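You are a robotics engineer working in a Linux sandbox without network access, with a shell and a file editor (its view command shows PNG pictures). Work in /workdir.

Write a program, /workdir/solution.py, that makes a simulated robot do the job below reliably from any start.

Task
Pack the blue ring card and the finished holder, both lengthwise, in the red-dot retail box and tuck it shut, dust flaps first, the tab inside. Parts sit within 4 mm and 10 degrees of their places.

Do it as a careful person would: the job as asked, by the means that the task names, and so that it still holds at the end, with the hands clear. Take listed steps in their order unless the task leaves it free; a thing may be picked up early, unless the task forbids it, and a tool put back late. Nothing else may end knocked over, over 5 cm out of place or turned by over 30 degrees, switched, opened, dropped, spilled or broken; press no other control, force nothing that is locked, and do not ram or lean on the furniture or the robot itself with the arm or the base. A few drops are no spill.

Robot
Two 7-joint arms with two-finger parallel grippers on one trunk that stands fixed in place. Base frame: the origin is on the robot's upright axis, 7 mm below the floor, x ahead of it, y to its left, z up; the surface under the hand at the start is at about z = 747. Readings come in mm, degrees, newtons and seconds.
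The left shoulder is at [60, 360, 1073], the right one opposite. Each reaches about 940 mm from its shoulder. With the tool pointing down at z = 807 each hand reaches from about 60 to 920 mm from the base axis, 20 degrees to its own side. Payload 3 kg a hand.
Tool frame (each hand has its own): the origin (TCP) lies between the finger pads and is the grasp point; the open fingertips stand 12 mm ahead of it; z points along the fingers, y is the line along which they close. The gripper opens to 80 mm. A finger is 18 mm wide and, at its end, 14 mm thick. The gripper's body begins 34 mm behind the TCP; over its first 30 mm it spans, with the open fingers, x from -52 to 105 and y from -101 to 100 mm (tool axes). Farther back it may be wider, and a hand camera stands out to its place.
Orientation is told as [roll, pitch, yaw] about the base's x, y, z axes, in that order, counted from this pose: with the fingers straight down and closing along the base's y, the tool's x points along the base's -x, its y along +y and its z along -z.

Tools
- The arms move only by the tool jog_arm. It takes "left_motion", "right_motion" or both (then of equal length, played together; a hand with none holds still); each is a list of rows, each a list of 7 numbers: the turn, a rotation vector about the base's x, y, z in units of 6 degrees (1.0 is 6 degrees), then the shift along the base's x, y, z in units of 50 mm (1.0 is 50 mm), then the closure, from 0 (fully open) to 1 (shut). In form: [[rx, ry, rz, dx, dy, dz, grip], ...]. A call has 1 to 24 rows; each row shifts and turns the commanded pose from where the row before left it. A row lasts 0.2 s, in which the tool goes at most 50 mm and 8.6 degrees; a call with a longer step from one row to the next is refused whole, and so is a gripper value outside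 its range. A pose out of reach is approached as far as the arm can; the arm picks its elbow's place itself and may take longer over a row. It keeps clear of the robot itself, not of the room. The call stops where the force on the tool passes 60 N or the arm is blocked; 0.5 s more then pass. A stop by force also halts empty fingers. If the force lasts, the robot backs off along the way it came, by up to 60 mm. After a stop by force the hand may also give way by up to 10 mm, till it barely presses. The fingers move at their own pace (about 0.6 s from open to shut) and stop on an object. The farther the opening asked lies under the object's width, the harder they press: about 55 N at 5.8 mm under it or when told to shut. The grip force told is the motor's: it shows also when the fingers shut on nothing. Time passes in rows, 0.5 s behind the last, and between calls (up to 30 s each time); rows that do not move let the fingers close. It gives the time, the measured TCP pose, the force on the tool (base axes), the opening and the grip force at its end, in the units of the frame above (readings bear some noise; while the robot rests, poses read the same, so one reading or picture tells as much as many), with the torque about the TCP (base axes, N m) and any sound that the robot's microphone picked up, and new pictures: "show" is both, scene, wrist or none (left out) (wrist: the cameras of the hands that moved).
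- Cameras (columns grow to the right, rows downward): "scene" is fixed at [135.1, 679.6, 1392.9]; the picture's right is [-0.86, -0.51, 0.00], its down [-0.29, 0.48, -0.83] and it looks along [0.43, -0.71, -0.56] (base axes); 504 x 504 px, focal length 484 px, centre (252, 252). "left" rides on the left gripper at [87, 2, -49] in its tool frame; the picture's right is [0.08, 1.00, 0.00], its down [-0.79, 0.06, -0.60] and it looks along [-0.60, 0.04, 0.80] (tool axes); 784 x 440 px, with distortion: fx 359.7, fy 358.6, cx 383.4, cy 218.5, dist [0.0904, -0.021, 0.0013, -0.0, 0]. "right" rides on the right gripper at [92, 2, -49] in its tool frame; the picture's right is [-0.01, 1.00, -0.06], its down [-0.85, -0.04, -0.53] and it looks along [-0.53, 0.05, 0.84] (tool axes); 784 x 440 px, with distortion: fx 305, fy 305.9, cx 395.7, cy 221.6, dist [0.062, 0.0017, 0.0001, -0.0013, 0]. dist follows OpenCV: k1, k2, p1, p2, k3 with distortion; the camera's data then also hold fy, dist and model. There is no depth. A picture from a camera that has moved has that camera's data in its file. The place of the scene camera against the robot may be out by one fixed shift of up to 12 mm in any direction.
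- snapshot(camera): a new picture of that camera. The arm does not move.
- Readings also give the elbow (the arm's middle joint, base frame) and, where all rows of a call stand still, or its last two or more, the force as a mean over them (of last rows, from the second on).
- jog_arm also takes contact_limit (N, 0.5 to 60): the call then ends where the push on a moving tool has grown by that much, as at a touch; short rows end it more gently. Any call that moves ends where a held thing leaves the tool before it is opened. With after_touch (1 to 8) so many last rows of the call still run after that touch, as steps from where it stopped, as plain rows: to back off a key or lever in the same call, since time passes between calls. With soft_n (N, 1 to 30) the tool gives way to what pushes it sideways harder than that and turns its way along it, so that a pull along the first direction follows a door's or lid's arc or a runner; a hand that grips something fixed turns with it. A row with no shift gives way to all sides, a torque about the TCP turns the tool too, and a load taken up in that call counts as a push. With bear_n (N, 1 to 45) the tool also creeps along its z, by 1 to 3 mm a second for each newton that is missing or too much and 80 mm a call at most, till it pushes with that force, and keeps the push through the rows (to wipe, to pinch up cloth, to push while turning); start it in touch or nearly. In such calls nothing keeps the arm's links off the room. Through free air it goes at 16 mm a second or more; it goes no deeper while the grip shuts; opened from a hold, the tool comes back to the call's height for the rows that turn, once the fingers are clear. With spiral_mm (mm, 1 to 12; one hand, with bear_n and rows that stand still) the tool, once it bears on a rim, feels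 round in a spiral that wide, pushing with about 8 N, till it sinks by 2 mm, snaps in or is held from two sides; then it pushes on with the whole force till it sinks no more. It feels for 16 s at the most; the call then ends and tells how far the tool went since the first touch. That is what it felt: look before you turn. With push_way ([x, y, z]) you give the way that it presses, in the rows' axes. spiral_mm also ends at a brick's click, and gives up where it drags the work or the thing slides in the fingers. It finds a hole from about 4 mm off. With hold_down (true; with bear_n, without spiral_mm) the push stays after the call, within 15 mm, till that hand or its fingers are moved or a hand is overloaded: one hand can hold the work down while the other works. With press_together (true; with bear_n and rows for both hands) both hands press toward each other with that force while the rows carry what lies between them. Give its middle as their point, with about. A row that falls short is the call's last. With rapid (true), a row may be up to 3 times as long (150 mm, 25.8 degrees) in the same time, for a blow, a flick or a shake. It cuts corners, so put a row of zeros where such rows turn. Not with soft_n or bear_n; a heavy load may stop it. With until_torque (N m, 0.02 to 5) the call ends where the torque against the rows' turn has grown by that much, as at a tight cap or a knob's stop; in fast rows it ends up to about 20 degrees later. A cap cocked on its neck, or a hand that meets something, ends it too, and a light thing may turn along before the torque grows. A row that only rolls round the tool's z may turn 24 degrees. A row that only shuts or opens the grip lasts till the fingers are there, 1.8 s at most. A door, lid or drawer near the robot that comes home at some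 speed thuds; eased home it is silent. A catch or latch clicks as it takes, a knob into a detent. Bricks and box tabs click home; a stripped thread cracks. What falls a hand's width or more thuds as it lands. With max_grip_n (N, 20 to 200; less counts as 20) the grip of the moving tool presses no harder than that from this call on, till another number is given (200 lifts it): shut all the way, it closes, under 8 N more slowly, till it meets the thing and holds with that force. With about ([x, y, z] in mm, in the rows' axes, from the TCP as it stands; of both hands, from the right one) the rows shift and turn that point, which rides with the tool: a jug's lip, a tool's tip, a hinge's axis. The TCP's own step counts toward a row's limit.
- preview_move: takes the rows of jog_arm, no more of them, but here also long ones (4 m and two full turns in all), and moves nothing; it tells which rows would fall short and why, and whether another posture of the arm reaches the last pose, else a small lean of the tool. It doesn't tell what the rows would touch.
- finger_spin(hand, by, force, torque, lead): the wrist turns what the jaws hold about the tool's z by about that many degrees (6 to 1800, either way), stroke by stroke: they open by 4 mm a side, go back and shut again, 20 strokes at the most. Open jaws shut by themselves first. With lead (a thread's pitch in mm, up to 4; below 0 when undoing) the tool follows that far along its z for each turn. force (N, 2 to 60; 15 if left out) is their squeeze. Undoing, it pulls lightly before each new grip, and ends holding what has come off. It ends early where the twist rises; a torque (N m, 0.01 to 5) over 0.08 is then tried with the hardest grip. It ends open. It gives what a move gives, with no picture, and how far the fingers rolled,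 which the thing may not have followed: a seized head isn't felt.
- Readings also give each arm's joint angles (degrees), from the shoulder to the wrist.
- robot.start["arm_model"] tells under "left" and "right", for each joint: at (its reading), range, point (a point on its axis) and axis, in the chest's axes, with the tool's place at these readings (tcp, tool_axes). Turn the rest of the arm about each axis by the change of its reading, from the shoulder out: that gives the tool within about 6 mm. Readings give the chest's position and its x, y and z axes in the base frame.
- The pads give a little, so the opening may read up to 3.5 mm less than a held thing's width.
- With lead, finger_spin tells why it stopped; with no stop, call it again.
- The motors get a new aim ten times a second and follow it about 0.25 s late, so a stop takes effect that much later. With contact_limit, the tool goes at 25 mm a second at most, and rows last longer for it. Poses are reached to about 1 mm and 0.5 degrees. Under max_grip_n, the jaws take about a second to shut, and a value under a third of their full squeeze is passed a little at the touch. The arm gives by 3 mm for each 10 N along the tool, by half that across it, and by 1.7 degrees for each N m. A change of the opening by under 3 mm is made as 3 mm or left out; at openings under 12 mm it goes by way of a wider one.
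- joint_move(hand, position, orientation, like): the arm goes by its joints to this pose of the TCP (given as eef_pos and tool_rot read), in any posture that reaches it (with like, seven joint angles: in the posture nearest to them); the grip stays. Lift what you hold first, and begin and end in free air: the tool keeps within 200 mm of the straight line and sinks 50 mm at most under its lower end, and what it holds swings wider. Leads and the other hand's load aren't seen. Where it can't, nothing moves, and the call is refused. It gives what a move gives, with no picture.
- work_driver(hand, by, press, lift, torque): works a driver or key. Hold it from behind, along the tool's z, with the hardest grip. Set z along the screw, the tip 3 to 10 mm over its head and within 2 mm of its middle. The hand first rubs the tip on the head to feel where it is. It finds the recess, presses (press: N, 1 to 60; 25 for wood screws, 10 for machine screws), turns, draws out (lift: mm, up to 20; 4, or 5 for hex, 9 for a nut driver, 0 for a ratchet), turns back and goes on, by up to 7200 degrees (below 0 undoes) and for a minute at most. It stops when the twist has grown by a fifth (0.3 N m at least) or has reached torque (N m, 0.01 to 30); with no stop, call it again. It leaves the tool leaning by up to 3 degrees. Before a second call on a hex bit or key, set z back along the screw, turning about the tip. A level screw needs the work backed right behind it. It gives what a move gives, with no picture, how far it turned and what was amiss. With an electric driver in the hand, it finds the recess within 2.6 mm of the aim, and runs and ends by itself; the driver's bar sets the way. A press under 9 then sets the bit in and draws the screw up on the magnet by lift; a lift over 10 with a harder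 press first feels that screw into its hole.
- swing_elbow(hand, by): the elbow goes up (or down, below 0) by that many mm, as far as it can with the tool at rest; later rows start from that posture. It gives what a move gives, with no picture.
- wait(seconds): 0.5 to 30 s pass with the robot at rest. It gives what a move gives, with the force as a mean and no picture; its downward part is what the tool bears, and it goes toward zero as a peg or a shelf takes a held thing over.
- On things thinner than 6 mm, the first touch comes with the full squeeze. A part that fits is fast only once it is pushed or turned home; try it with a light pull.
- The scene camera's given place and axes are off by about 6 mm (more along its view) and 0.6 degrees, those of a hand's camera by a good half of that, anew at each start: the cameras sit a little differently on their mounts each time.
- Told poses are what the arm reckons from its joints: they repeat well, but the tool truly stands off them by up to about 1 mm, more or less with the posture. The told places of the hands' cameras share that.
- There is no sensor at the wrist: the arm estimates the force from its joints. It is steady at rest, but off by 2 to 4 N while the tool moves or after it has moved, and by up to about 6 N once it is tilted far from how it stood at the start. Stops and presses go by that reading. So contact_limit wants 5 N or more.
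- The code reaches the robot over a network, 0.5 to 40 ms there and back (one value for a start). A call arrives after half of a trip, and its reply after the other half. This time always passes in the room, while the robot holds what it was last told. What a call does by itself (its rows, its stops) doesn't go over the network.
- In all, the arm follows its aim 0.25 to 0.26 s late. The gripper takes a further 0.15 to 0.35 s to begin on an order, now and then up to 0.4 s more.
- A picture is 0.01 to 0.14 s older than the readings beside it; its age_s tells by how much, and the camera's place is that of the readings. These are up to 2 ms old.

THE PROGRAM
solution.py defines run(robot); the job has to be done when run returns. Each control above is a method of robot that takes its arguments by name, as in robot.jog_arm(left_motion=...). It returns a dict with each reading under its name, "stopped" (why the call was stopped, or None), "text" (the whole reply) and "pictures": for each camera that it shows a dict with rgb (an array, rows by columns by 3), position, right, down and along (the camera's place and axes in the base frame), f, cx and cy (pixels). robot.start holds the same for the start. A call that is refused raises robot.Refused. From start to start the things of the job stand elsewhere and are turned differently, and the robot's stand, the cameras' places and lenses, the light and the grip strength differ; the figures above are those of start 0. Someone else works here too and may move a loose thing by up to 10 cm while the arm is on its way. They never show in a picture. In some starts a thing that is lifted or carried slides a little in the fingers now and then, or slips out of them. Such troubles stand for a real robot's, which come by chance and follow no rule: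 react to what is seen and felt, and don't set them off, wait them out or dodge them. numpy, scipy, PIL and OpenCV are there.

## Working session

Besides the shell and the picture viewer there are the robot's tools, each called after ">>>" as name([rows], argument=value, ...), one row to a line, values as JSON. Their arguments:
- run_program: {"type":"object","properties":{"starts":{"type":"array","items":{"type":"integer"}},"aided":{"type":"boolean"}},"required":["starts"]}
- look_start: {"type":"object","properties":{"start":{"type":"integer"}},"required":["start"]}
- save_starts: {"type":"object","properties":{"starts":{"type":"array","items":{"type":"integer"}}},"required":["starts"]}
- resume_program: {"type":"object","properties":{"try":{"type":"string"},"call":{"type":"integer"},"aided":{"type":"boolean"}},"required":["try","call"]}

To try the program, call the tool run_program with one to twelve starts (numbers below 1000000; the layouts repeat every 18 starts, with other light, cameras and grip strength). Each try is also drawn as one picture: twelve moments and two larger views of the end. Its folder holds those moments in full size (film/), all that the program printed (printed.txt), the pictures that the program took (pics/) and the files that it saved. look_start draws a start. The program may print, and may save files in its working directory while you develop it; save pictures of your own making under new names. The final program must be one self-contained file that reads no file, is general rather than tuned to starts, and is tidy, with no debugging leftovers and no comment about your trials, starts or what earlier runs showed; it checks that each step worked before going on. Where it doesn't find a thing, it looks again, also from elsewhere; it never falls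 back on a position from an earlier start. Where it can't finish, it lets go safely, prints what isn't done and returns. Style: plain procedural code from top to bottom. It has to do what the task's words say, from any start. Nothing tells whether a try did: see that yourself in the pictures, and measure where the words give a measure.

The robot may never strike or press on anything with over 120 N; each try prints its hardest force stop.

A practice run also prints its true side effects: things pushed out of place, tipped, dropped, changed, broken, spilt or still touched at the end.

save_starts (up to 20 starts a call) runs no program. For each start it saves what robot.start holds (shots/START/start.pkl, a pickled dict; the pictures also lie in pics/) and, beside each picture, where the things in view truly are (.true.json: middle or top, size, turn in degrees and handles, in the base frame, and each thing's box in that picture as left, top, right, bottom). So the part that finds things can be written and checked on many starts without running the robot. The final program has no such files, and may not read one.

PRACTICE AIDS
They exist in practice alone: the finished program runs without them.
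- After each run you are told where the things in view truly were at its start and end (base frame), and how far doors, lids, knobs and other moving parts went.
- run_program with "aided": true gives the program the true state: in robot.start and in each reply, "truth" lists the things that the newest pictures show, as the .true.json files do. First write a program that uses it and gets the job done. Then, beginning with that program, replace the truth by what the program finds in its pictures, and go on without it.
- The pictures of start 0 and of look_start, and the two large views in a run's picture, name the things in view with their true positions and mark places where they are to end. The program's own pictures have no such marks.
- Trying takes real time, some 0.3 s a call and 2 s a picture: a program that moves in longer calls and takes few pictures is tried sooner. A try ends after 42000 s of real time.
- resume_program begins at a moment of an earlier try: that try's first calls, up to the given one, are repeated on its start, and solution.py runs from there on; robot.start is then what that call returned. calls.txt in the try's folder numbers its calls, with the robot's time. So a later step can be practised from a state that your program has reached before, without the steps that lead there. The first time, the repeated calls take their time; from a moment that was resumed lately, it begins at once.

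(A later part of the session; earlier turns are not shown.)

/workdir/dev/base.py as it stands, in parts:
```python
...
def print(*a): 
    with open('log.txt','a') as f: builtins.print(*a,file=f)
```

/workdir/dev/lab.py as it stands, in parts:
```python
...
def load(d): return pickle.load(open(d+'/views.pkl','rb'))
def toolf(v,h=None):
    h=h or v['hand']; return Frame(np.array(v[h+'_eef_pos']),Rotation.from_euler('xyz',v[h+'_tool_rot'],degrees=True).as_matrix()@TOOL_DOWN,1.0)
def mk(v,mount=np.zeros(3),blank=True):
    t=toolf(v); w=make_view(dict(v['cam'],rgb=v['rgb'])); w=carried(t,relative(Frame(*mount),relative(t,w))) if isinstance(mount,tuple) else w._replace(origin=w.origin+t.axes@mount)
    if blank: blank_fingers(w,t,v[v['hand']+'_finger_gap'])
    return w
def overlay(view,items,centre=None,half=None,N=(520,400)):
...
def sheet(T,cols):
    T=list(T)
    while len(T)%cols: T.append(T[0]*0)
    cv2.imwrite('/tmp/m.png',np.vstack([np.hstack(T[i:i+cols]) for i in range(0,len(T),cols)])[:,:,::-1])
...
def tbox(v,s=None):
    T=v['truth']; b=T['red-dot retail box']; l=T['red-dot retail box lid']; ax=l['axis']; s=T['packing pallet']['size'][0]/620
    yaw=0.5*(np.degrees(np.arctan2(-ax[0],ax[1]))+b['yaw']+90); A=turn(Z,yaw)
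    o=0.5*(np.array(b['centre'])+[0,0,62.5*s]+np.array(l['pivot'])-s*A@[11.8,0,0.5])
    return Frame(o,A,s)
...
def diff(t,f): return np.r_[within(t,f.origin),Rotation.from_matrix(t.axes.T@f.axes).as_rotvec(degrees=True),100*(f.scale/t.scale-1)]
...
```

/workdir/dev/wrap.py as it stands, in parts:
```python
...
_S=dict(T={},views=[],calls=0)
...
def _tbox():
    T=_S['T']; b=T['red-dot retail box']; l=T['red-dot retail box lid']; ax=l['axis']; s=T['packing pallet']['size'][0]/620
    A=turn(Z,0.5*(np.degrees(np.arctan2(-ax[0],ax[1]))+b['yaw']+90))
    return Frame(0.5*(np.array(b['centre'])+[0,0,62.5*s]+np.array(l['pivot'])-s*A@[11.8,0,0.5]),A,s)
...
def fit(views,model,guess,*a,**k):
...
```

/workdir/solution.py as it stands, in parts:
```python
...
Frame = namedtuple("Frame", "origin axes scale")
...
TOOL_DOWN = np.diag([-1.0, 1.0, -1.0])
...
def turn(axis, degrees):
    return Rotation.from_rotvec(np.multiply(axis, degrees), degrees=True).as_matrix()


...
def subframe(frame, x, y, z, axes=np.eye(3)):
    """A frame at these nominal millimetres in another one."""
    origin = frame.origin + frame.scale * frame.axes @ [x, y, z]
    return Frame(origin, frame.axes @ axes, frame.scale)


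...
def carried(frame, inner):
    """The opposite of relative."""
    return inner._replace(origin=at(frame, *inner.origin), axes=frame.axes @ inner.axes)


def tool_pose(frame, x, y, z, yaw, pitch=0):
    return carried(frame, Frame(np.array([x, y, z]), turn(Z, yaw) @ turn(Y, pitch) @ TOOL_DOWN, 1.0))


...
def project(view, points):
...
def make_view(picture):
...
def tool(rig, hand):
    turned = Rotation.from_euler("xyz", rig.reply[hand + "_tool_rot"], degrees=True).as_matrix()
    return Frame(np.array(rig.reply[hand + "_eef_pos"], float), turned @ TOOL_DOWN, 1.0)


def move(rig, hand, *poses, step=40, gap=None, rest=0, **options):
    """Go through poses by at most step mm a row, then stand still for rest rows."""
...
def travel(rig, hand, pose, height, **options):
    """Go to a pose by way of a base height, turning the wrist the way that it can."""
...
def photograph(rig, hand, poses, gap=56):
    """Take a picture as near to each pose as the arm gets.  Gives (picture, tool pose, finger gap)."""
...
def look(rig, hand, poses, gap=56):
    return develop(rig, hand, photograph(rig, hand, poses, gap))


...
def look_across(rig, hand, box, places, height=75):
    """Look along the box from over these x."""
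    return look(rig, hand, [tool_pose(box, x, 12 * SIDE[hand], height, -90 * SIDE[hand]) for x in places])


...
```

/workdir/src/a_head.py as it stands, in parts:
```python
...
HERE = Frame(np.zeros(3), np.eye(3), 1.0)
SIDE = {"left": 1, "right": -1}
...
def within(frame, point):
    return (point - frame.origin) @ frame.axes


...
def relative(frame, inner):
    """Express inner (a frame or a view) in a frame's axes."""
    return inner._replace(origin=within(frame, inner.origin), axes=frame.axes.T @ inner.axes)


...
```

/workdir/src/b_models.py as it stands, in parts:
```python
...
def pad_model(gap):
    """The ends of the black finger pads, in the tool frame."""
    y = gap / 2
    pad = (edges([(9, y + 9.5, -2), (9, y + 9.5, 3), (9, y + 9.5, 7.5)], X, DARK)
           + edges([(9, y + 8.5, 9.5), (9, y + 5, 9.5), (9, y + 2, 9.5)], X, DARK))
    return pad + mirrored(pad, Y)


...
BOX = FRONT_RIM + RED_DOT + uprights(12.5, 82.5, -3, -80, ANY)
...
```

```bash
cd /workdir && python - <<'E'
exec(open('/workdir/dev/lab.py').read())
T=[]
for d in sorted(glob.glob('/workdir/runs/022_*')):
    L=load(d)
    for h in SIDE:
        V=[v for v in L if v['hand']==h][:3]; W=[relative(toolf(v),mk(v,blank=False)) for v in V]; m=pad_model(V[-1][h+'_finger_gap'])
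        f,q=fit(W,m,HERE,shift=(12,8,14),tilt=(0,0,2),seeds=4000); print(d[-2:],h,f.origin,round(q,2),[v[h+'_finger_gap'] for v in V],W[0].origin)
        if d[-2:] in('31','33'): T+= [overlay(W[0],[(m,f)],N=(900,220)),overlay(W[2],[(m,f)],N=(900,220))]
sheet(T,2)
E
grep -A8 "^195 stand" runs/022_start34/log.txt | cut -c1-130; grep -B3 -A4 "^194 stand" runs/022_start33/log.txt | cut -c1-130
```

```text
29 left [ 4.3  -2.23 -5.61] 0.96 [56.0, 56.0, 56.0] [ 86.71   5.56 -53.38]
29 right [ 0.57 -1.68  0.1 ] 1.0 [56.0, 56.0, 56.0] [ 92.23   3.97 -47.96]
30 left [ 4.64 -3.21 -0.18] 1.0 [56.0, 56.0, 56.0] [ 88.99  -6.16 -47.41]
30 right [-3.9  -2.01  1.69] 1.0 [56.0, 56.0, 56.0] [ 92.77   5.15 -49.45]
31 left [0.74 4.86 1.28] 1.0 [55.9, 55.9, 55.9] [ 84.23   4.1  -50.95]
31 right [-8.52  8.    0.85] 0.91 [55.9, 55.9, 55.9] [ 92.59  -4.86 -47.76]
32 left [-1.93 -0.46  1.25] 1.0 [56.0, 56.0, 56.0] [ 90.91  -1.72 -52.66]
32 right [ 3.2  -2.47 -2.11] 1.0 [56.0, 56.0, 56.0] [ 84.74   3.19 -48.78]
33 left [-4.2  -1.79  3.66] 1.0 [56.0, 56.0, 56.0] [ 88.84  -4.72 -49.46]
33 right [ 4.95  3.37 -8.34] 1.0 [56.0, 56.0, 56.0] [ 86.95   0.72 -48.54]
34 left [ 0.74  1.63 -0.87] 0.99 [55.9, 55.9, 55.9] [ 89.94   5.94 -52.24]
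34 right [ 2.78 -0.25 -3.11] 1.0 [55.9, 55.9, 55.9] [ 87.89  -1.6  -46.96]
195 stand_lid_up [11.1 -0.  32. ] box t0 | card 6.9,-2.3,-9 t0 y-180 h0 | holder 0.0,0.0,-32 t91 y1 h8 | L42 R42 lid 93 tab 16
  208 tilt_about_hinge<lid_angle LID 0.99 [11.7  0.2  1.5] [  0.  -79.    0.7] s-0.4 0.1s
  208 tilt_about_hinge<find_tab TAB_TIP 0.35 [10.6  0.2  1. ] [  0.  -16.4   0.7] s-0.4 0.0s
208 lid_angle - box t0 | card 6.9,-2.2,-9 t0 y179 h0 | holder 0.0,0.0,-32 t91 y0 h8 | L7 R7 lid 13 tab 99
  222 tilt_about_hinge<find_tab TAB_TIP 0.23 [10.6  0.2 -1.9] [  0.  -14.2   0.7] s-0.4 0.1s
  236 tilt_about_hinge<find_tab TAB_TIP 0.19 [10.6  0.2 -2.2] [  0.  -13.4   0.7] s-0.4 0.1s
  250 tilt_about_hinge<find_tab TAB_TIP 0.18 [10.6  0.2 -0.4] [ -0.  -30.    0.7] s-0.4 0.1s
254 let_go - box t0 | card 6.9,-2.2,-9 t0 y179 h0 | holder 0.0,0.0,-32 t90 y0 h8 | L1 R1 lid -0 tab 88
172 fence_box - box t1 | card 7.0,-1.9,-9 t1 y-180 h-0 | holder -1.0,1.0,-31 t90 y0 h7 | L42 R42 lid 137 tab 12
  181 measure_box BOX 0.91 [1.3 0.3 0.7] [0.  0.  0.4] s-0.1 0.3s
  194 tilt_about_hinge<find_tab TAB_TIP 0.68 [12.3  0.4  1.7] [0.  2.8 0.4] s-0.1 0.1s
194 stand_lid_up [12.6  0.  32.9] box t0 | card 7.0,-1.9,-9 t0 y-179 h-0 | holder -1.0,1.0,-31 t90 y0 h7 | L43 R42 lid 101 tab 19
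  207 tilt_about_hinge<lid_angle LID 0.42 [12.7  0.4  3.5] [  0.  -65.1   0.4] s-0.1 0.1s
207 lid_angle - box t1 | card 6.0,-1.9,-9 t1 y-180 h-0 | holder -2.0,1.0,-31 t89 y-1 h8 | L42 R42 lid 67 tab 32
  221 tilt_about_hinge<find_tab TAB_TIP 0.27 [12.8  0.4  1.7] [ 0.  -8.7  0.4] s-0.1 0.1s
221 stand_lid_up [ 6.2  0.  32.6] box t0 | card 0.0,-2.0,-9 t9 y-180 h-1 | holder -4.0,0.9,-31 t97 y-1 h7 | L42 R42 lid 67 tab 26
```

View /tmp/m.png

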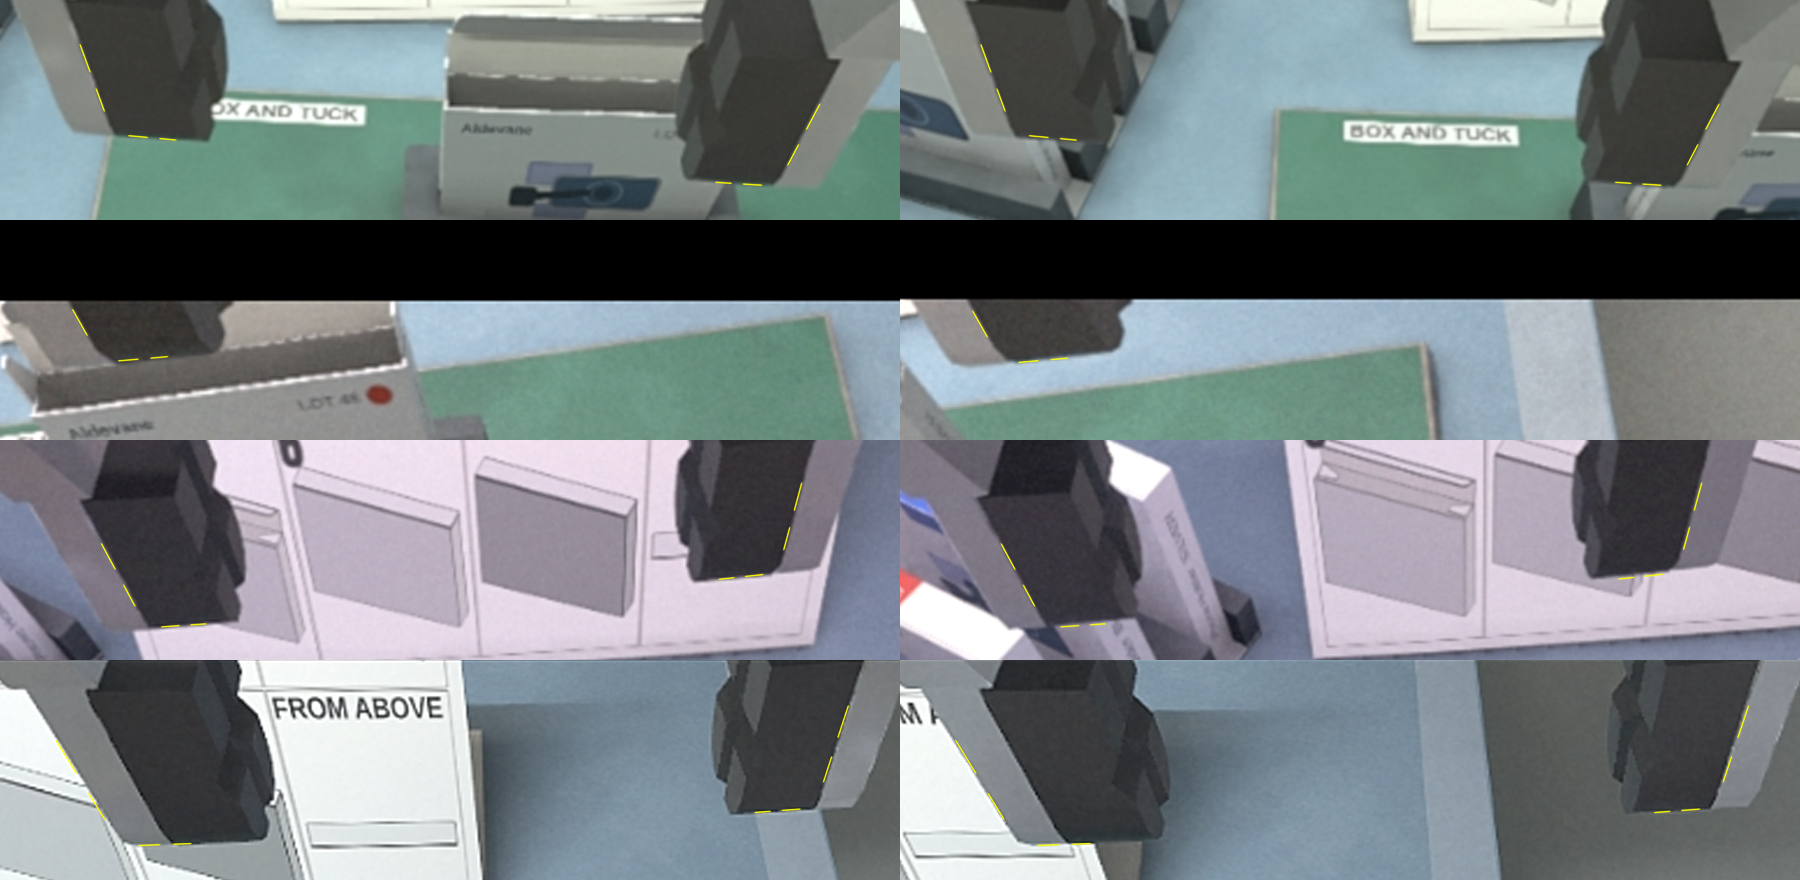

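```bash
cd /workdir && cat dev/ba.py; sed -n 1,30p dev/t2.py; python - <<'E'
import pickle,numpy as np,cv2
np.set_printoptions(precision=2,suppress=True)
a=pickle.load(open('/workdir/dev/mounts.pkl','rb')); b=pickle.load(open('/workdir/dev/mounts_f.pkl','rb'))
for k in a: print(k[0][-7:],k[1],a[k],b.get(k))
print(cv2.__version__,hasattr(cv2,'SIFT_create'))
E
```

```text
exec(open('/workdir/dev/lab.py').read())
from scipy.optimize import least_squares
sift=cv2.SIFT_create(1500,contrastThreshold=0.02,enable_precise_upscale=True); bf=cv2.BFMatcher()
def calib(V,free_f=False):
    F=[]
    for v in V:
        kp,de=sift.detectAndCompute(cv2.cvtColor(v['rgb'],cv2.COLOR_RGB2GRAY),None); w=mk(v)
        if de is None or len(kp)<10: continue
        n=cv2.undistortPoints(np.array([k.pt for k in kp]).reshape(-1,1,2),w.lens,w.dist).reshape(-1,2)
        F.append((n,de,w,toolf(v)))
    I,J,NA,NB=[],[],[],[]
    for i,j in combinations(range(len(F)),2):
        m=[a for a,b in bf.knnMatch(F[i][1],F[j][1],k=2) if a.distance<0.72*b.distance]
        m=[a for a in m if np.linalg.norm(F[i][0][a.queryIdx]-F[j][0][a.trainIdx])>0.02]
        if np.linalg.norm(F[i][2].origin-F[j][2].origin)<40: continue
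        for a in m[:80]: I.append(i);J.append(j);NA.append(F[i][0][a.queryIdx]);NB.append(F[j][0][a.trainIdx])
    NA,NB=np.array(NA),np.array(NB); O=np.array([f[2].origin for f in F]); A=np.array([f[2].axes for f in F]); T=np.array([f[3].axes for f in F])
    def res(p):
        o=O+T@p[:3]; a=A@Rotation.from_rotvec(p[3:6],degrees=True).as_matrix(); k=1+p[6]/100*free_f
        u=np.einsum('nij,nj->ni',a[I],np.c_[NA/k,np.ones(len(I))]); w=np.einsum('nij,nj->ni',a[J],np.c_[NB/k,np.ones(len(I))]); b=o[J]-o[I]
        u/=np.linalg.norm(u,axis=1)[:,None]; w/=np.linalg.norm(w,axis=1)[:,None]
        return 350*(np.cross(u,w)*b).sum(1)/np.sqrt((np.cross(b,u)**2).sum(1)+(np.cross(b,w)**2).sum(1))
    p=np.zeros(7)
    for sc in(3,1,0.4): p=least_squares(lambda p:np.r_[res(p),0.01*p],p,loss='arctan',f_scale=sc).x
    r=res(p); return p,(abs(r)<1).sum(),r[abs(r)<1].std()
if __name__=='__main__':
  out={}
  for d in RUNS:
    L=load(d)
    for h in('right','left'):
        V=[v for v in L if v['hand']==h]; p,n,sd=calib(V); q,_,sd2=calib(V,True); out[d,h]=p
        print(d[-7:],h[0],p[:6],n,round(sd,2),'| f',q[[0,1,2,6]],round(sd2,2))
  pickle.dump(out,open('/workdir/dev/mounts.pkl','wb'))
exec(open('/workdir/dev/lab.py').read())
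from scipy.optimize import minimize
BA=pickle.load(open('/workdir/dev/mounts.pkl','rb'))
def pm(gap,q):
    g=gap/2; a,b,top,c=q
    pad=(edges([(9,g+b,-3),(9,g+(a+b)/2,3),(9,g+a,9)],X,DARK)+edges([(9,g+8,11),(9,g+2,11)],X,DARK)+edges([(-7,g+c,top),(8,g+c,top)],-Z,DARK))
    return np.array(pad+mirrored(pad,Y),float)
C={}
for d in RUNS:
    L=load(d)
    for h,tags in(('right',(('over',0),('box0',0),('card',0),('card',1),('card',2),('cardin',0),('holderheld',0))),('left',(('over',0),('holder0',0),('holder1',2),('box2',1),('box3',2),('cardheld',0)))):
        V=[]
        for t,i in tags:
            v=[v for v in L if v['tag']==t and v['hand']==h][i]; w=mk(v,blank=False); f=toolf(v)
            V.append((w._replace(origin=within(f,w.origin),axes=f.axes.T@w.axes,rgb=None,levels={1:w.levels[1]}),v[h+'_finger_gap']))
        C[d,h]=V
def score(V,P,q):
    P=np.atleast_2d(P); R=Rotation.from_rotvec(P[:,3:4]*V[0][0].axes[:,2],degrees=True).as_matrix()
    return sum(np.nansum(np.arcsinh(contrasts(w,pm(g,q),-P[:,:3],R,1)/0.05),1) for w,g in V)
q=np.array([9.2,9.8,-5,10.]); M={k:np.r_[BA[k][:3],0] for k in C}; rng=np.random.default_rng(0)
def fitcam(k,q,sds):
    for sd in sds:
        P=M[k]+rng.normal(0,sd,(300,4))*[1,1,1,.2]+rng.normal(0,2*sd,(300,1))*[-.78,0,.6,0]; P[0]=M[k]; s=score(C[k],P,q); M[k]=P[s.argmax()]
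    return s.max()
for k in C: fitcam(k,q,(1.5,1.5,1,.5,.3))
for it in range(3):
    for dq in(np.array([1,1,0,1.]),):
        r=[(sum(fitcam(k,q+t*dq,(.25,.1,.05)) for k in C),t) for t in(-.4,-.2,0,.2,.4)]; q=q+max(r)[1]*dq
    for k in C: fitcam(k,q,(.3,.15,.07))
    r=minimize(lambda q:-sum(score(C[k],M[k],q)[0] for k in C),q,method='Nelder-Mead',options=dict(maxfev=60,initial_simplex=np.vstack([q,q+.4*np.eye(4)]))); q=r.x; print(q,-r.fun)
_start0 right [-3.46 -0.89  4.42 -0.22 -0.02  0.22  0.  ] [-1.91 -0.35  5.17]
_start0 left [ 2.02  0.48  2.96 -0.5   0.37 -0.05  0.  ] [ 1.81  1.15 -0.78]
_start7 right [-2.99 -1.07  2.8  -0.55 -0.05 -0.15  0.  ] [-3.7  -1.17  0.97]
_start7 left [ 0.22 -0.03 -0.29  0.07  0.    0.04  0.  ] [ 0.58 -0.2  -0.36]
start19 right [ 0.09 -0.84 -5.35 -0.22  0.33 -0.54  0.  ] [ 0.03  0.48 -6.24]
start19 left [ 2.8  -1.27 -4.01  0.22 -0.07 -0.08  0.  ] [ 3.43 -1.21 -3.53]
start20 right [-1.37  2.95 -0.99 -0.02  0.11  0.29  0.  ] [0.29 3.58 0.44]
start20 left [ 3.3   1.02  6.32  0.    0.16 -0.22  0.  ] [4.19 1.55 7.44]
start21 right [-0.76  0.27  0.5  -0.24  0.15  0.4   0.  ] [-1.08 -0.39  0.38]
start21 left [ 1.37 -2.8  -4.01  0.13  0.1   0.12  0.  ] [ 3.48 -2.29 -3.05]
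start22 right [-2.75  2.4  -2.92 -0.6   0.35 -0.12  0.  ] [-2.81  3.17 -3.66]
start22 left [ 3.63 -0.21 -5.97  0.35 -0.24 -0.47  0.  ] [ 4.68  0.07 -3.46]
start23 right [-2.63  1.72  2.86  0.19  0.06  0.07  0.  ] [-2.35  1.71  3.28]
start23 left [ 5.21  3.09 -8.36  0.36  0.1  -0.03  0.  ] [ 6.24  3.42 -6.28]
start24 right [ 4.72 -2.06 -5.41 -0.13  0.15  0.04  0.  ] [ 4.45 -1.45 -6.4 ]
start24 left [ 3.94 -0.91 -6.36 -0.05  0.03  0.06  0.  ] [ 5.32 -1.25 -4.85]
start26 right [ 1.7   2.5   1.34 -0.19  0.3  -0.43  0.  ] [0.24 3.39 1.38]
start26 left [ 0.62  0.71 -3.07 -0.01  0.02  0.16  0.  ] [ 1.44  0.41 -2.87]
start27 right [ 0.13 -0.59  0.36 -0.1   0.07 -0.08  0.  ] [ 0.92 -0.17 -2.06]
start27 left [ 5.41  0.21 -3.94 -0.02  0.05  0.16  0.  ] [ 5.38 -0.02 -3.85]
4.12.0 True
```

```bash
cd /workdir
cat > dev/x2.py <<'E'

def _run0(robot):
    rig = SimpleNamespace(robot=robot, reply=robot.start, mount=dict.fromkeys(SIDE, HERE)); _S['rig']=rig
    rig.aim = {hand: tool(rig, hand) for hand in SIDE}; rig.gap = dict.fromkeys(SIDE,80)
    mid=Frame(np.array([530,0,880.]),np.eye(3),1.0)
    for hand in SIDE: travel(rig,hand,tool_pose(mid,-50,380*SIDE[hand],200,0),1080)
    def cal(hand):
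        home=tool_pose(mid,-40,60*SIDE[hand],160,0)
        cam=relative(Frame(np.array(robot.start[hand+'_eef_pos']),Rotation.from_euler('xyz',robot.start[hand+'_tool_rot'],degrees=True).as_matrix()@TOOL_DOWN,1.0),make_view(robot.start['pictures'][hand]))
        cam=Frame(cam.origin,cam.axes,1.0); eye=carried(home,cam)
        P=[((0,0,0),X,0),((80,0,0),Y,-10),((-80,0,0),Y,10),((0,-60,0),X,0),((0,0,-70),X,0),((0,0,0),Y,35),((0,0,0),Y,-35),((0,0,0),Z,45),((0,0,0),Z,-45),((0,0,0),X,20),((0,0,0),X,-20)]
        for i,(t,a,d) in enumerate(P):
            p=carried(subframe(eye,*t,turn(a,d)),relative(cam,HERE))
            with suppress(OutOfReach): move(rig,hand,p)
            photograph(rig,hand,[rig.aim[hand]],gap=80 if i<4 else 56 if i<8 else 20)
    def chk(hand):
        b=_tbox(); look_across(rig,hand,b,(-90,0,45)); look(rig,hand,[tool_pose(b,x,0,75,60*SIDE[hand]) for x in (20,-30,-90)])
    for hand in SIDE:
        cal(hand); chk(hand); travel(rig,hand,tool_pose(mid,-50,380*SIDE[hand],200,0),1080)
E
cat src/[a-z]_*.py dev/wrap.py dev/x2.py > solution.py; python - <<'E'
exec(open('/workdir/dev/lab.py').read())
R=[]
for f in sorted(glob.glob('/workdir/shots/*/start.pkl')):
    s=pickle.load(open(f,'rb'))
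    for h in SIDE:
        w=relative(toolf(s,h),make_view(s['pictures'][h])); R.append(project(w,np.array([[9,y,9.5] for y in(-33,0,33)]))[:,1])
R=np.array(R); print(R[::2].mean(0),R[::2].std(0),R[1::2].mean(0),R[1::2].std(0),R.max(0))
E
```

```text
[348.62 350.35 353.99] [26.1  24.37 24.67] [342.99 342.42 343.69] [19.83 21.6  25.79] [394.25 398.35 404.4 ]
```

>>> run_program(starts=[31,33,35,36,37,38], aided=true)

```text
start 31: the program ran to its end; ended at 144 s after 128 calls; force stops 0; side effects: none; picture: runs/023_start31/film.png
truly, at the start (base frame, mm): ring card middle [514.0, -159.0, 793.0], turned 93.0 degrees; finished holder middle [473.0, 236.0, 770.0], turned -172.0 degrees; red-dot retail box right dust flap middle [603.0, -38.0, 872.0], turned to 92.0 degrees (shut 0.0, open 90.0); red-dot retail box left dust flap middle [595.0, 116.0, 872.0], turned to 92.0 degrees (shut 0.0, open 90.0); red-dot retail box tuck tab middle [612.0, 39.0, 891.0], turned to 20.0 degrees (shut 90.0, open 22.0); red-dot retail box lid middle [611.0, 39.0, 874.0], turned to 100.0 degrees (shut 0.0, open 110.0); red-dot retail box middle [599.0, 39.0, 805.0], turned -87.0 degrees; green-sealed box middle [631.0, 544.0, 801.0], turned -102.0 degrees; red-sealed box middle [688.0, 530.0, 801.0], turned -102.0 degrees; packing pallet middle [561.0, 37.0, 759.0], turned -87.0 degrees; blue-sealed box middle [745.0, 520.0, 801.0], turned -102.0 degrees; orange-sealed box middle [801.0, 506.0, 801.0], turned -102.0 degrees; ribbed foam stand middle [716.0, 526.0, 751.0], turned -102.0 degrees; retail box leaflet middle [892.0, 47.0, 867.0], turned -83.0 degrees
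truly, at the end (base frame, mm): ring card middle [514.0, -159.0, 793.0], turned 93.0 degrees; finished holder middle [473.0, 236.0, 770.0], turned -172.0 degrees; red-dot retail box left dust flap middle [595.0, 116.0, 872.0], turned to 92.0 degrees (shut 0.0, open 90.0); green-sealed box middle [631.0, 544.0, 801.0], turned -102.0 degrees; red-sealed box middle [688.0, 530.0, 801.0], turned -102.0 degrees; blue-sealed box middle [745.0, 520.0, 801.0], turned -102.0 degrees; red-dot retail box tuck tab middle [612.0, 39.0, 891.0], turned to 20.0 degrees (shut 90.0, open 22.0); red-dot retail box right dust flap middle [603.0, -38.0, 872.0], turned to 92.0 degrees (shut 0.0, open 90.0); red-dot retail box lid middle [611.0, 39.0, 874.0], turned to 100.0 degrees (shut 0.0, open 110.0); ribbed foam stand middle [716.0, 526.0, 751.0], turned -102.0 degrees; orange-sealed box middle [801.0, 506.0, 801.0], turned -102.0 degrees
truly, parts that move: red-dot retail box right dust flap turns from 0 (shut) to 90 (open) degrees: 92 at the start, 92 to 92 on the way, 92 at the end; red-dot retail box left dust flap turns from 0 (shut) to 90 (open) degrees: 92 at the start, 92 to 92 on the way, 92 at the end; red-dot retail box tuck tab turns from 90 (shut) to 22 (open) degrees: 20 at the start, 20 to 20 on the way, 20 at the end; red-dot retail box lid turns from 0 (shut) to 110 (open) degrees: 100 at the start, 100 to 100 on the way, 100 at the end

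start 33: the program ran to its end; ended at 144 s after 128 calls; force stops 0; side effects: none; picture: runs/023_start33/film.png
truly, at the start (base frame, mm): ring card middle [369.0, -146.0, 803.0], turned 89.0 degrees; finished holder middle [377.0, 232.0, 783.0], turned -91.0 degrees; orange-sealed box middle [687.0, 454.0, 812.0], turned -124.0 degrees; blue-sealed box middle [640.0, 488.0, 812.0], turned -124.0 degrees; red-sealed box middle [591.0, 519.0, 812.0], turned -124.0 degrees; red-dot retail box right dust flap middle [465.0, -33.0, 881.0], turned to 92.0 degrees (shut 0.0, open 90.0); green-sealed box middle [544.0, 553.0, 812.0], turned -124.0 degrees; red-dot retail box left dust flap middle [468.0, 120.0, 881.0], turned to 92.0 degrees (shut 0.0, open 90.0); red-dot retail box tuck tab middle [480.0, 43.0, 900.0], turned to 20.0 degrees (shut 90.0, open 22.0); ribbed foam stand middle [616.0, 504.0, 763.0], turned -124.0 degrees; red-dot retail box lid middle [479.0, 43.0, 884.0], turned to 100.0 degrees (shut 0.0, open 110.0); retail box leaflet middle [720.0, 114.0, 878.0], turned -92.0 degrees; red-dot retail box middle [466.0, 43.0, 815.0], turned -91.0 degrees; packing pallet middle [429.0, 44.0, 770.0], turned -91.0 degrees
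truly, at the end (base frame, mm): ring card middle [369.0, -146.0, 803.0], turned 89.0 degrees; finished holder middle [377.0, 232.0, 783.0], turned -91.0 degrees; red-sealed box middle [591.0, 519.0, 812.0], turned -124.0 degrees; red-dot retail box left dust flap middle [468.0, 120.0, 881.0], turned to 92.0 degrees (shut 0.0, open 90.0); green-sealed box middle [544.0, 553.0, 812.0], turned -124.0 degrees; blue-sealed box middle [640.0, 488.0, 812.0], turned -124.0 degrees; orange-sealed box middle [687.0, 454.0, 812.0], turned -124.0 degrees; ribbed foam stand middle [616.0, 504.0, 763.0], turned -124.0 degrees; red-dot retail box tuck tab middle [480.0, 43.0, 900.0], turned to 20.0 degrees (shut 90.0, open 22.0); red-dot retail box lid middle [479.0, 43.0, 884.0], turned to 100.0 degrees (shut 0.0, open 110.0); red-dot retail box right dust flap middle [465.0, -33.0, 881.0], turned to 92.0 degrees (shut 0.0, open 90.0); red-dot retail box middle [466.0, 43.0, 815.0], turned -91.0 degrees; retail box leaflet middle [720.0, 114.0, 878.0], turned -92.0 degrees
truly, parts that move: red-dot retail box right dust flap turns from 0 (shut) to 90 (open) degrees: 92 at the start, 92 to 92 on the way, 92 at the end; red-dot retail box left dust flap turns from 0 (shut) to 90 (open) degrees: 92 at the start, 92 to 92 on the way, 92 at the end; red-dot retail box tuck tab turns from 90 (shut) to 22 (open) degrees: 20 at the start, 20 to 20 on the way, 20 at the end; red-dot retail box lid turns from 0 (shut) to 110 (open) degrees: 100 at the start, 100 to 100 on the way, 100 at the end

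start 35: the program ran to its end; ended at 149 s after 128 calls; force stops 0; side effects: none; picture: runs/023_start35/film.png
truly, at the start (base frame, mm): ring card middle [411.0, -168.0, 804.0], turned 96.0 degrees; finished holder middle [378.0, 210.0, 781.0], turned 46.0 degrees; red-dot retail box right dust flap middle [492.0, -44.0, 882.0], turned to 92.0 degrees (shut 0.0, open 90.0); red-dot retail box tuck tab middle [497.0, 33.0, 901.0], turned to 20.0 degrees (shut 90.0, open 22.0); red-dot retail box lid middle [496.0, 33.0, 885.0], turned to 100.0 degrees (shut 0.0, open 110.0); red-dot retail box left dust flap middle [476.0, 108.0, 882.0], turned to 92.0 degrees (shut 0.0, open 90.0); retail box leaflet middle [757.0, 21.0, 879.0], turned -84.0 degrees; red-dot retail box middle [483.0, 32.0, 816.0], turned -84.0 degrees; red-sealed box middle [545.0, 492.0, 814.0], turned -105.0 degrees; green-sealed box middle [489.0, 509.0, 814.0], turned -105.0 degrees; packing pallet middle [446.0, 28.0, 771.0], turned -84.0 degrees; blue-sealed box middle [601.0, 479.0, 814.0], turned -105.0 degrees; orange-sealed box middle [657.0, 462.0, 814.0], turned -105.0 degrees; ribbed foam stand middle [573.0, 487.0, 763.0], turned -105.0 degrees
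truly, at the end (base frame, mm): ring card middle [411.0, -168.0, 804.0], turned 96.0 degrees; finished holder middle [378.0, 210.0, 781.0], turned 46.0 degrees; green-sealed box middle [489.0, 509.0, 814.0], turned -105.0 degrees; red-sealed box middle [545.0, 492.0, 814.0], turned -105.0 degrees; blue-sealed box middle [601.0, 479.0, 814.0], turned -105.0 degrees; orange-sealed box middle [657.0, 462.0, 814.0], turned -105.0 degrees; red-dot retail box left dust flap middle [476.0, 108.0, 882.0], turned to 92.0 degrees (shut 0.0, open 90.0); ribbed foam stand middle [573.0, 487.0, 763.0], turned -105.0 degrees; red-dot retail box tuck tab middle [497.0, 33.0, 901.0], turned to 20.0 degrees (shut 90.0, open 22.0); red-dot retail box right dust flap middle [492.0, -44.0, 882.0], turned to 92.0 degrees (shut 0.0, open 90.0); red-dot retail box lid middle [496.0, 33.0, 885.0], turned to 100.0 degrees (shut 0.0, open 110.0); red-dot retail box middle [483.0, 32.0, 816.0], turned -84.0 degrees
truly, parts that move: red-dot retail box right dust flap turns from 0 (shut) to 90 (open) degrees: 92 at the start, 92 to 92 on the way, 92 at the end; red-dot retail box tuck tab turns from 90 (shut) to 22 (open) degrees: 20 at the start, 20 to 20 on the way, 20 at the end; red-dot retail box lid turns from 0 (shut) to 110 (open) degrees: 100 at the start, 100 to 100 on the way, 100 at the end; red-dot retail box left dust flap turns from 0 (shut) to 90 (open) degrees: 92 at the start, 92 to 92 on the way, 92 at the end

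start 36: the program ran to its end; ended at 143 s after 128 calls; force stops 0; side effects: none; picture: runs/023_start36/film.png
truly, at the start (base frame, mm): ring card middle [456.0, -157.0, 808.0], turned 90.0 degrees; finished holder middle [442.0, 237.0, 784.0], turned -142.0 degrees; red-dot retail box left dust flap middle [553.0, 126.0, 890.0], turned to 92.0 degrees (shut 0.0, open 90.0); red-dot retail box right dust flap middle [554.0, -35.0, 890.0], turned to 92.0 degrees (shut 0.0, open 90.0); red-dot retail box tuck tab middle [567.0, 45.0, 910.0], turned to 20.0 degrees (shut 90.0, open 22.0); red-dot retail box lid middle [567.0, 45.0, 893.0], turned to 100.0 degrees (shut 0.0, open 110.0); orange-sealed box middle [807.0, 428.0, 814.0], turned -139.0 degrees; blue-sealed box middle [771.0, 473.0, 814.0], turned -139.0 degrees; red-dot retail box middle [553.0, 45.0, 820.0], turned -90.0 degrees; retail box leaflet middle [845.0, 101.0, 879.0], turned -103.0 degrees; red-sealed box middle [731.0, 515.0, 814.0], turned -139.0 degrees; green-sealed box middle [694.0, 560.0, 814.0], turned -139.0 degrees; ribbed foam stand middle [752.0, 495.0, 764.0], turned -139.0 degrees; packing pallet middle [514.0, 45.0, 772.0], turned -90.0 degrees
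truly, at the end (base frame, mm): ring card middle [456.0, -157.0, 808.0], turned 90.0 degrees; finished holder middle [442.0, 237.0, 784.0], turned -142.0 degrees; red-dot retail box left dust flap middle [553.0, 126.0, 890.0], turned to 92.0 degrees (shut 0.0, open 90.0); red-dot retail box tuck tab middle [567.0, 45.0, 910.0], turned to 20.0 degrees (shut 90.0, open 22.0); red-sealed box middle [731.0, 515.0, 814.0], turned -139.0 degrees; red-dot retail box lid middle [567.0, 45.0, 893.0], turned to 100.0 degrees (shut 0.0, open 110.0); red-dot retail box right dust flap middle [554.0, -35.0, 890.0], turned to 92.0 degrees (shut 0.0, open 90.0); blue-sealed box middle [771.0, 473.0, 814.0], turned -139.0 degrees; orange-sealed box middle [807.0, 428.0, 814.0], turned -139.0 degrees; ribbed foam stand middle [752.0, 495.0, 764.0], turned -139.0 degrees; red-dot retail box middle [553.0, 45.0, 820.0], turned -90.0 degrees
truly, parts that move: red-dot retail box left dust flap turns from 0 (shut) to 90 (open) degrees: 92 at the start, 92 to 92 on the way, 92 at the end; red-dot retail box right dust flap turns from 0 (shut) to 90 (open) degrees: 92 at the start, 92 to 92 on the way, 92 at the end; red-dot retail box tuck tab turns from 90 (shut) to 22 (open) degrees: 20 at the start, 20 to 20 on the way, 20 at the end; red-dot retail box lid turns from 0 (shut) to 110 (open) degrees: 100 at the start, 100 to 100 on the way, 100 at the end

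start 37: the program ran to its end; ended at 149 s after 128 calls; force stops 0; side effects: none; picture: runs/023_start37/film.png
truly, at the start (base frame, mm): ring card middle [414.0, -111.0, 794.0], turned 85.0 degrees; finished holder middle [444.0, 254.0, 771.0], turned 19.0 degrees; red-dot retail box left dust flap middle [532.0, 146.0, 872.0], turned to 92.0 degrees (shut 0.0, open 90.0); red-dot retail box right dust flap middle [518.0, -5.0, 872.0], turned to 92.0 degrees (shut 0.0, open 90.0); red-dot retail box tuck tab middle [538.0, 69.0, 891.0], turned to 20.0 degrees (shut 90.0, open 22.0); red-dot retail box lid middle [537.0, 69.0, 875.0], turned to 100.0 degrees (shut 0.0, open 110.0); green-sealed box middle [614.0, 494.0, 804.0], turned -85.0 degrees; red-sealed box middle [672.0, 498.0, 804.0], turned -85.0 degrees; blue-sealed box middle [729.0, 506.0, 804.0], turned -85.0 degrees; retail box leaflet middle [806.0, 43.0, 869.0], turned -99.0 degrees; red-dot retail box middle [524.0, 70.0, 806.0], turned -95.0 degrees; orange-sealed box middle [787.0, 509.0, 804.0], turned -85.0 degrees; ribbed foam stand middle [701.0, 503.0, 753.0], turned -85.0 degrees
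truly, at the end (base frame, mm): ring card middle [414.0, -111.0, 794.0], turned 85.0 degrees; finished holder middle [444.0, 254.0, 771.0], turned 19.0 degrees; red-dot retail box left dust flap middle [532.0, 146.0, 872.0], turned to 92.0 degrees (shut 0.0, open 90.0); green-sealed box middle [614.0, 494.0, 804.0], turned -85.0 degrees; red-sealed box middle [672.0, 498.0, 804.0], turned -85.0 degrees; red-dot retail box tuck tab middle [538.0, 69.0, 891.0], turned to 20.0 degrees (shut 90.0, open 22.0); red-dot retail box lid middle [537.0, 69.0, 875.0], turned to 100.0 degrees (shut 0.0, open 110.0); blue-sealed box middle [729.0, 506.0, 804.0], turned -85.0 degrees; ribbed foam stand middle [701.0, 503.0, 753.0], turned -85.0 degrees; red-dot retail box middle [524.0, 70.0, 806.0], turned -95.0 degrees; red-dot retail box right dust flap middle [518.0, -5.0, 872.0], turned to 92.0 degrees (shut 0.0, open 90.0); orange-sealed box middle [787.0, 509.0, 804.0], turned -85.0 degrees
truly, parts that move: red-dot retail box left dust flap turns from 0 (shut) to 90 (open) degrees: 92 at the start, 92 to 92 on the way, 92 at the end; red-dot retail box right dust flap turns from 0 (shut) to 90 (open) degrees: 92 at the start, 92 to 92 on the way, 92 at the end; red-dot retail box tuck tab turns from 90 (shut) to 22 (open) degrees: 20 at the start, 20 to 20 on the way, 20 at the end; red-dot retail box lid turns from 0 (shut) to 110 (open) degrees: 100 at the start, 100 to 100 on the way, 100 at the end

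start 38: the program ran to its end; ended at 143 s after 128 calls; force stops 0; side effects: none; picture: runs/023_start38/film.png
truly, at the start (base frame, mm): ring card middle [427.0, -253.0, 811.0], turned 88.0 degrees; finished holder middle [419.0, 149.0, 786.0], turned 7.0 degrees; red-dot retail box right dust flap middle [531.0, -134.0, 894.0], turned to 92.0 degrees (shut 0.0, open 90.0); red-dot retail box left dust flap middle [537.0, 30.0, 894.0], turned to 92.0 degrees (shut 0.0, open 90.0); red-dot retail box tuck tab middle [548.0, -52.0, 915.0], turned to 20.0 degrees (shut 90.0, open 22.0); red-dot retail box lid middle [547.0, -52.0, 897.0], turned to 100.0 degrees (shut 0.0, open 110.0); red-sealed box middle [718.0, 424.0, 816.0], turned -108.0 degrees; green-sealed box middle [663.0, 443.0, 816.0], turned -108.0 degrees; blue-sealed box middle [774.0, 408.0, 816.0], turned -108.0 degrees; orange-sealed box middle [828.0, 389.0, 816.0], turned -108.0 degrees; red-dot retail box middle [534.0, -52.0, 823.0], turned -92.0 degrees; ribbed foam stand middle [746.0, 417.0, 766.0], turned -108.0 degrees
truly, at the end (base frame, mm): ring card middle [427.0, -253.0, 811.0], turned 88.0 degrees; finished holder middle [419.0, 149.0, 786.0], turned 7.0 degrees; red-dot retail box right dust flap middle [531.0, -134.0, 894.0], turned to 92.0 degrees (shut 0.0, open 90.0); green-sealed box middle [663.0, 443.0, 816.0], turned -108.0 degrees; red-sealed box middle [718.0, 424.0, 816.0], turned -108.0 degrees; red-dot retail box tuck tab middle [548.0, -52.0, 915.0], turned to 20.0 degrees (shut 90.0, open 22.0); red-dot retail box lid middle [547.0, -52.0, 897.0], turned to 100.0 degrees (shut 0.0, open 110.0); blue-sealed box middle [774.0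, 408.0, 816.0], turned -108.0 degrees; red-dot retail box left dust flap middle [537.0, 30.0, 894.0], turned to 92.0 degrees (shut 0.0, open 90.0); ribbed foam stand middle [746.0, 417.0, 766.0], turned -108.0 degrees; red-dot retail box middle [534.0, -52.0, 823.0], turned -92.0 degrees; orange-sealed box middle [828.0, 389.0, 816.0], turned -108.0 degrees
truly, parts that move: red-dot retail box right dust flap turns from 0 (shut) to 90 (open) degrees: 92 at the start, 92 to 92 on the way, 92 at the end; red-dot retail box left dust flap turns from 0 (shut) to 90 (open) degrees: 92 at the start, 92 to 92 on the way, 92 at the end; red-dot retail box tuck tab turns from 90 (shut) to 22 (open) degrees: 20 at the start, 20 to 20 on the way, 20 at the end; red-dot retail box lid turns from 0 (shut) to 110 (open) degrees: 100 at the start, 100 to 100 on the way, 100 at the end; export carton right bottom flap turns from 90 (shut) to 0 (open) degrees: -0 at the start, -0 to -0 on the way, -0 at the end
```

```bash
cd /workdir && cat runs/023_*/log.txt 2>/dev/null | cut -c1-150; cat > dev/cal.py <<'E'
def bearings(view, pixels):
    """Unit sight lines through pixels."""
    flat = cv2.undistortPoints(np.reshape(pixels, (-1, 1, 2)).astype(float), view.lens, view.dist)[:, 0]
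    rays = np.column_stack([flat, np.ones(len(flat))]) @ view.axes.T
    return rays / np.linalg.norm(rays, axis=1, keepdims=True)


def landmarks(shots):
    """Sight lines in the tool frame to spots that several pictures share; zero where one is unseen."""
    sift = cv2.SIFT_create(1500, contrastThreshold=0.015, enable_precise_upscale=True)
    found = [sift.detectAndCompute(picture["rgb"], None) for picture, _, _ in shots]
    rays = np.zeros((len(shots), len(found[0][0]), 3))
    for seen, (spots, looks), (picture, pose, _) in zip(rays, found, shots):
        view = relative(pose, make_view(picture))
        for best, second in cv2.BFMatcher().knnMatch(found[0][1], looks, k=2):
            if best.distance < 0.75 * second.distance:
                seen[best.queryIdx] = bearings(view, spots[best.trainIdx].pt)
    rays[1:][np.linalg.norm(rays[1:] - rays[0], axis=2) < 0.01] = 0
    return rays[:, rays.any(2).sum(0) > 3]


def solve_mount(shots, rays):
    tools = np.array([pose.axes for _, pose, _ in shots])
    eyes = np.array([picture["position"] for picture, _, _ in shots])

    def misses(change, weights):
        origins = (eyes + tools @ change[:3])[:, None]
        lines = rays @ (tools @ turn(change[3:], 1)).transpose(0, 2, 1)
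        across = np.eye(3) - lines[..., None] * lines[..., None, :]
        weighed = across * weights[..., None, None]
        spots = np.linalg.solve(weighed.sum(0) + 1e-9 * np.eye(3), (weighed @ origins[..., None]).sum(0))[..., 0]
        return 330 * np.cross(lines, spots - origins) / np.linalg.norm(spots - origins, axis=2, keepdims=True)

    change, seen = np.zeros(6), rays.any(2)
    weights = 1.0 * seen
    for tolerance in (40, 20, 10, 5, 3, 2, 1, 1):
        for _ in range(2):
            miss = np.linalg.norm(misses(change, weights), axis=2)
            weights = seen / (1 + (miss / tolerance) ** 2) ** 2
        change = least_squares(lambda c: np.append(misses(c, weights) * np.sqrt(weights)[..., None], c / 10), change).x
    return change, (seen & (miss < 1)).sum(1), np.median(miss[seen])
E
cat > dev/t9.py <<'E'
exec(open('/workdir/dev/lab.py').read()); from scipy.optimize import least_squares; exec(open('/workdir/dev/cal.py').read())
np.set_printoptions(precision=1)
for d in sorted(glob.glob('/workdir/runs/023_*')):
    L=load(d)
    for h in SIDE:
        V=[v for v in L if v['hand']==h]; S=[(dict(v['cam'],rgb=v['rgb']),toolf(v),v[h+'_finger_gap']) for v in V[:11]]
        t=time.time(); c,n,m=solve_mount(S,landmarks(S)); e=within(S[0][1],np.array(S[0][0]['position'])); R=turn(c[3:],1)
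        mount=relative(Frame(e+c[:3]-R@e,R,1.0),HERE)
        W=[relative(toolf(v),mk(v,tuple(mount),blank=False)) for v in V[4:8]]
        f,q=fit(W,pad_model(56),HERE,shift=(3,2,3),blurs=(1,))
        b=tbox(V[-1]); o=[diff(b,fit([mk(v,tuple(mount)) for v in U],BOX,b,shift=(4,4,4),tilt=(0,0,2),blurs=(2,1))[0])[:3] for U in (V[11:14],V[14:17])]
        print(d[-2:],h[0],c,n.min(),n[0],round(m,2),f'{time.time()-t:.0f}s','pad',f.origin,round(q,2),'box',*o)
E
python dev/t9.py
```

```text
31 l [ 0.4 -0.4  0.1  0.2 -0.4  0.6] 45 283 0.43 3s pad [-2.1  2.   2.9] 0.75 box [ 2.1  0.3 -0.9] [-3.5  0.5 -0.5]
31 r [-0.6 -0.3 -0.   0.5  0.2  0. ] 5 211 0.75 2s pad [-2.7  2.  -3. ] 1.0 box [-1.7 -1.1  4. ] [0.3 2.3 4. ]
33 l [ 0.1  0.2  0.6 -0.5  0.2 -0. ] 16 244 0.44 4s pad [1.1 0.8 1. ] 0.98 box [-0.2 -3.1 -4. ] [ 2.1  2.  -4. ]
33 r [-0.1 -0.4 -1.5 -0.5  0.1  0.6] 2 96 0.59 1s pad [ 0.3  0.3 -2.6] 0.55 box [-1.4  0.4  4. ] [1.6 1.7 4. ]
35 l [-3.6 -1.8  4.2  0.3 -0.1  0.4] 22 160 0.33 1s pad [-0.1  1.4  0.1] 0.98 box [ 1.4 -0.4 -0.3] [-1.  -0.3  0.6]
35 r [-0.1  0.1  0.1  0.3 -0.2  0. ] 13 230 0.4 5s pad [ 1.6  1.6 -1.7] 0.98 box [-1.  -2.   1.6] [0.2 2.  1.2]
36 l [ 1.2 -0.5  3.3 -0.2  0.1  0.3] 43 240 0.24 2s pad [-0.2  0.5  0.2] 1.0 box [-0.1  0.3  0. ] [-0.6  0.   0.2]
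36 r [ 0.2  0.  -0.5 -0.1 -0.3  0. ] 15 186 0.57 2s pad [ 2.6  0.8 -1. ] 1.0 box [-0.2 -1.8  1.7] [-1.  3.  2.]
37 l [-0.   0.3  0.  -0.   0.3 -0.3] 3 220 0.6 2s pad [-2.7  1.9  2.2] 0.88 box [ 1.1 -3.9 -2.9] [ 3.6  4.  -4. ]
37 r [-0.  -1.2  0.3  0.1  0.2  0.3] 17 169 0.44 1s pad [-2.6  1.   1.4] 1.0 box [-0.2  3.1 -0.9] [ 1.9  0.3 -0.9]
38 l [ 0.   0.3 -0.1  0.1  0.6 -0.3] 23 364 0.63 4s pad [-3.   1.9 -1.5] 0.73 box [ 0.9 -4.   0.2] [2.3 4.  0.3]
38 r [ 0.1 -0.2 -0.1  0.  -0.1  0.4] 21 197 0.52 2s pad [ 1.7 -0.7  1.8] 1.0 box [ 0.8 -1.3 -1.1] [-1.5  1.2 -0.4]
```

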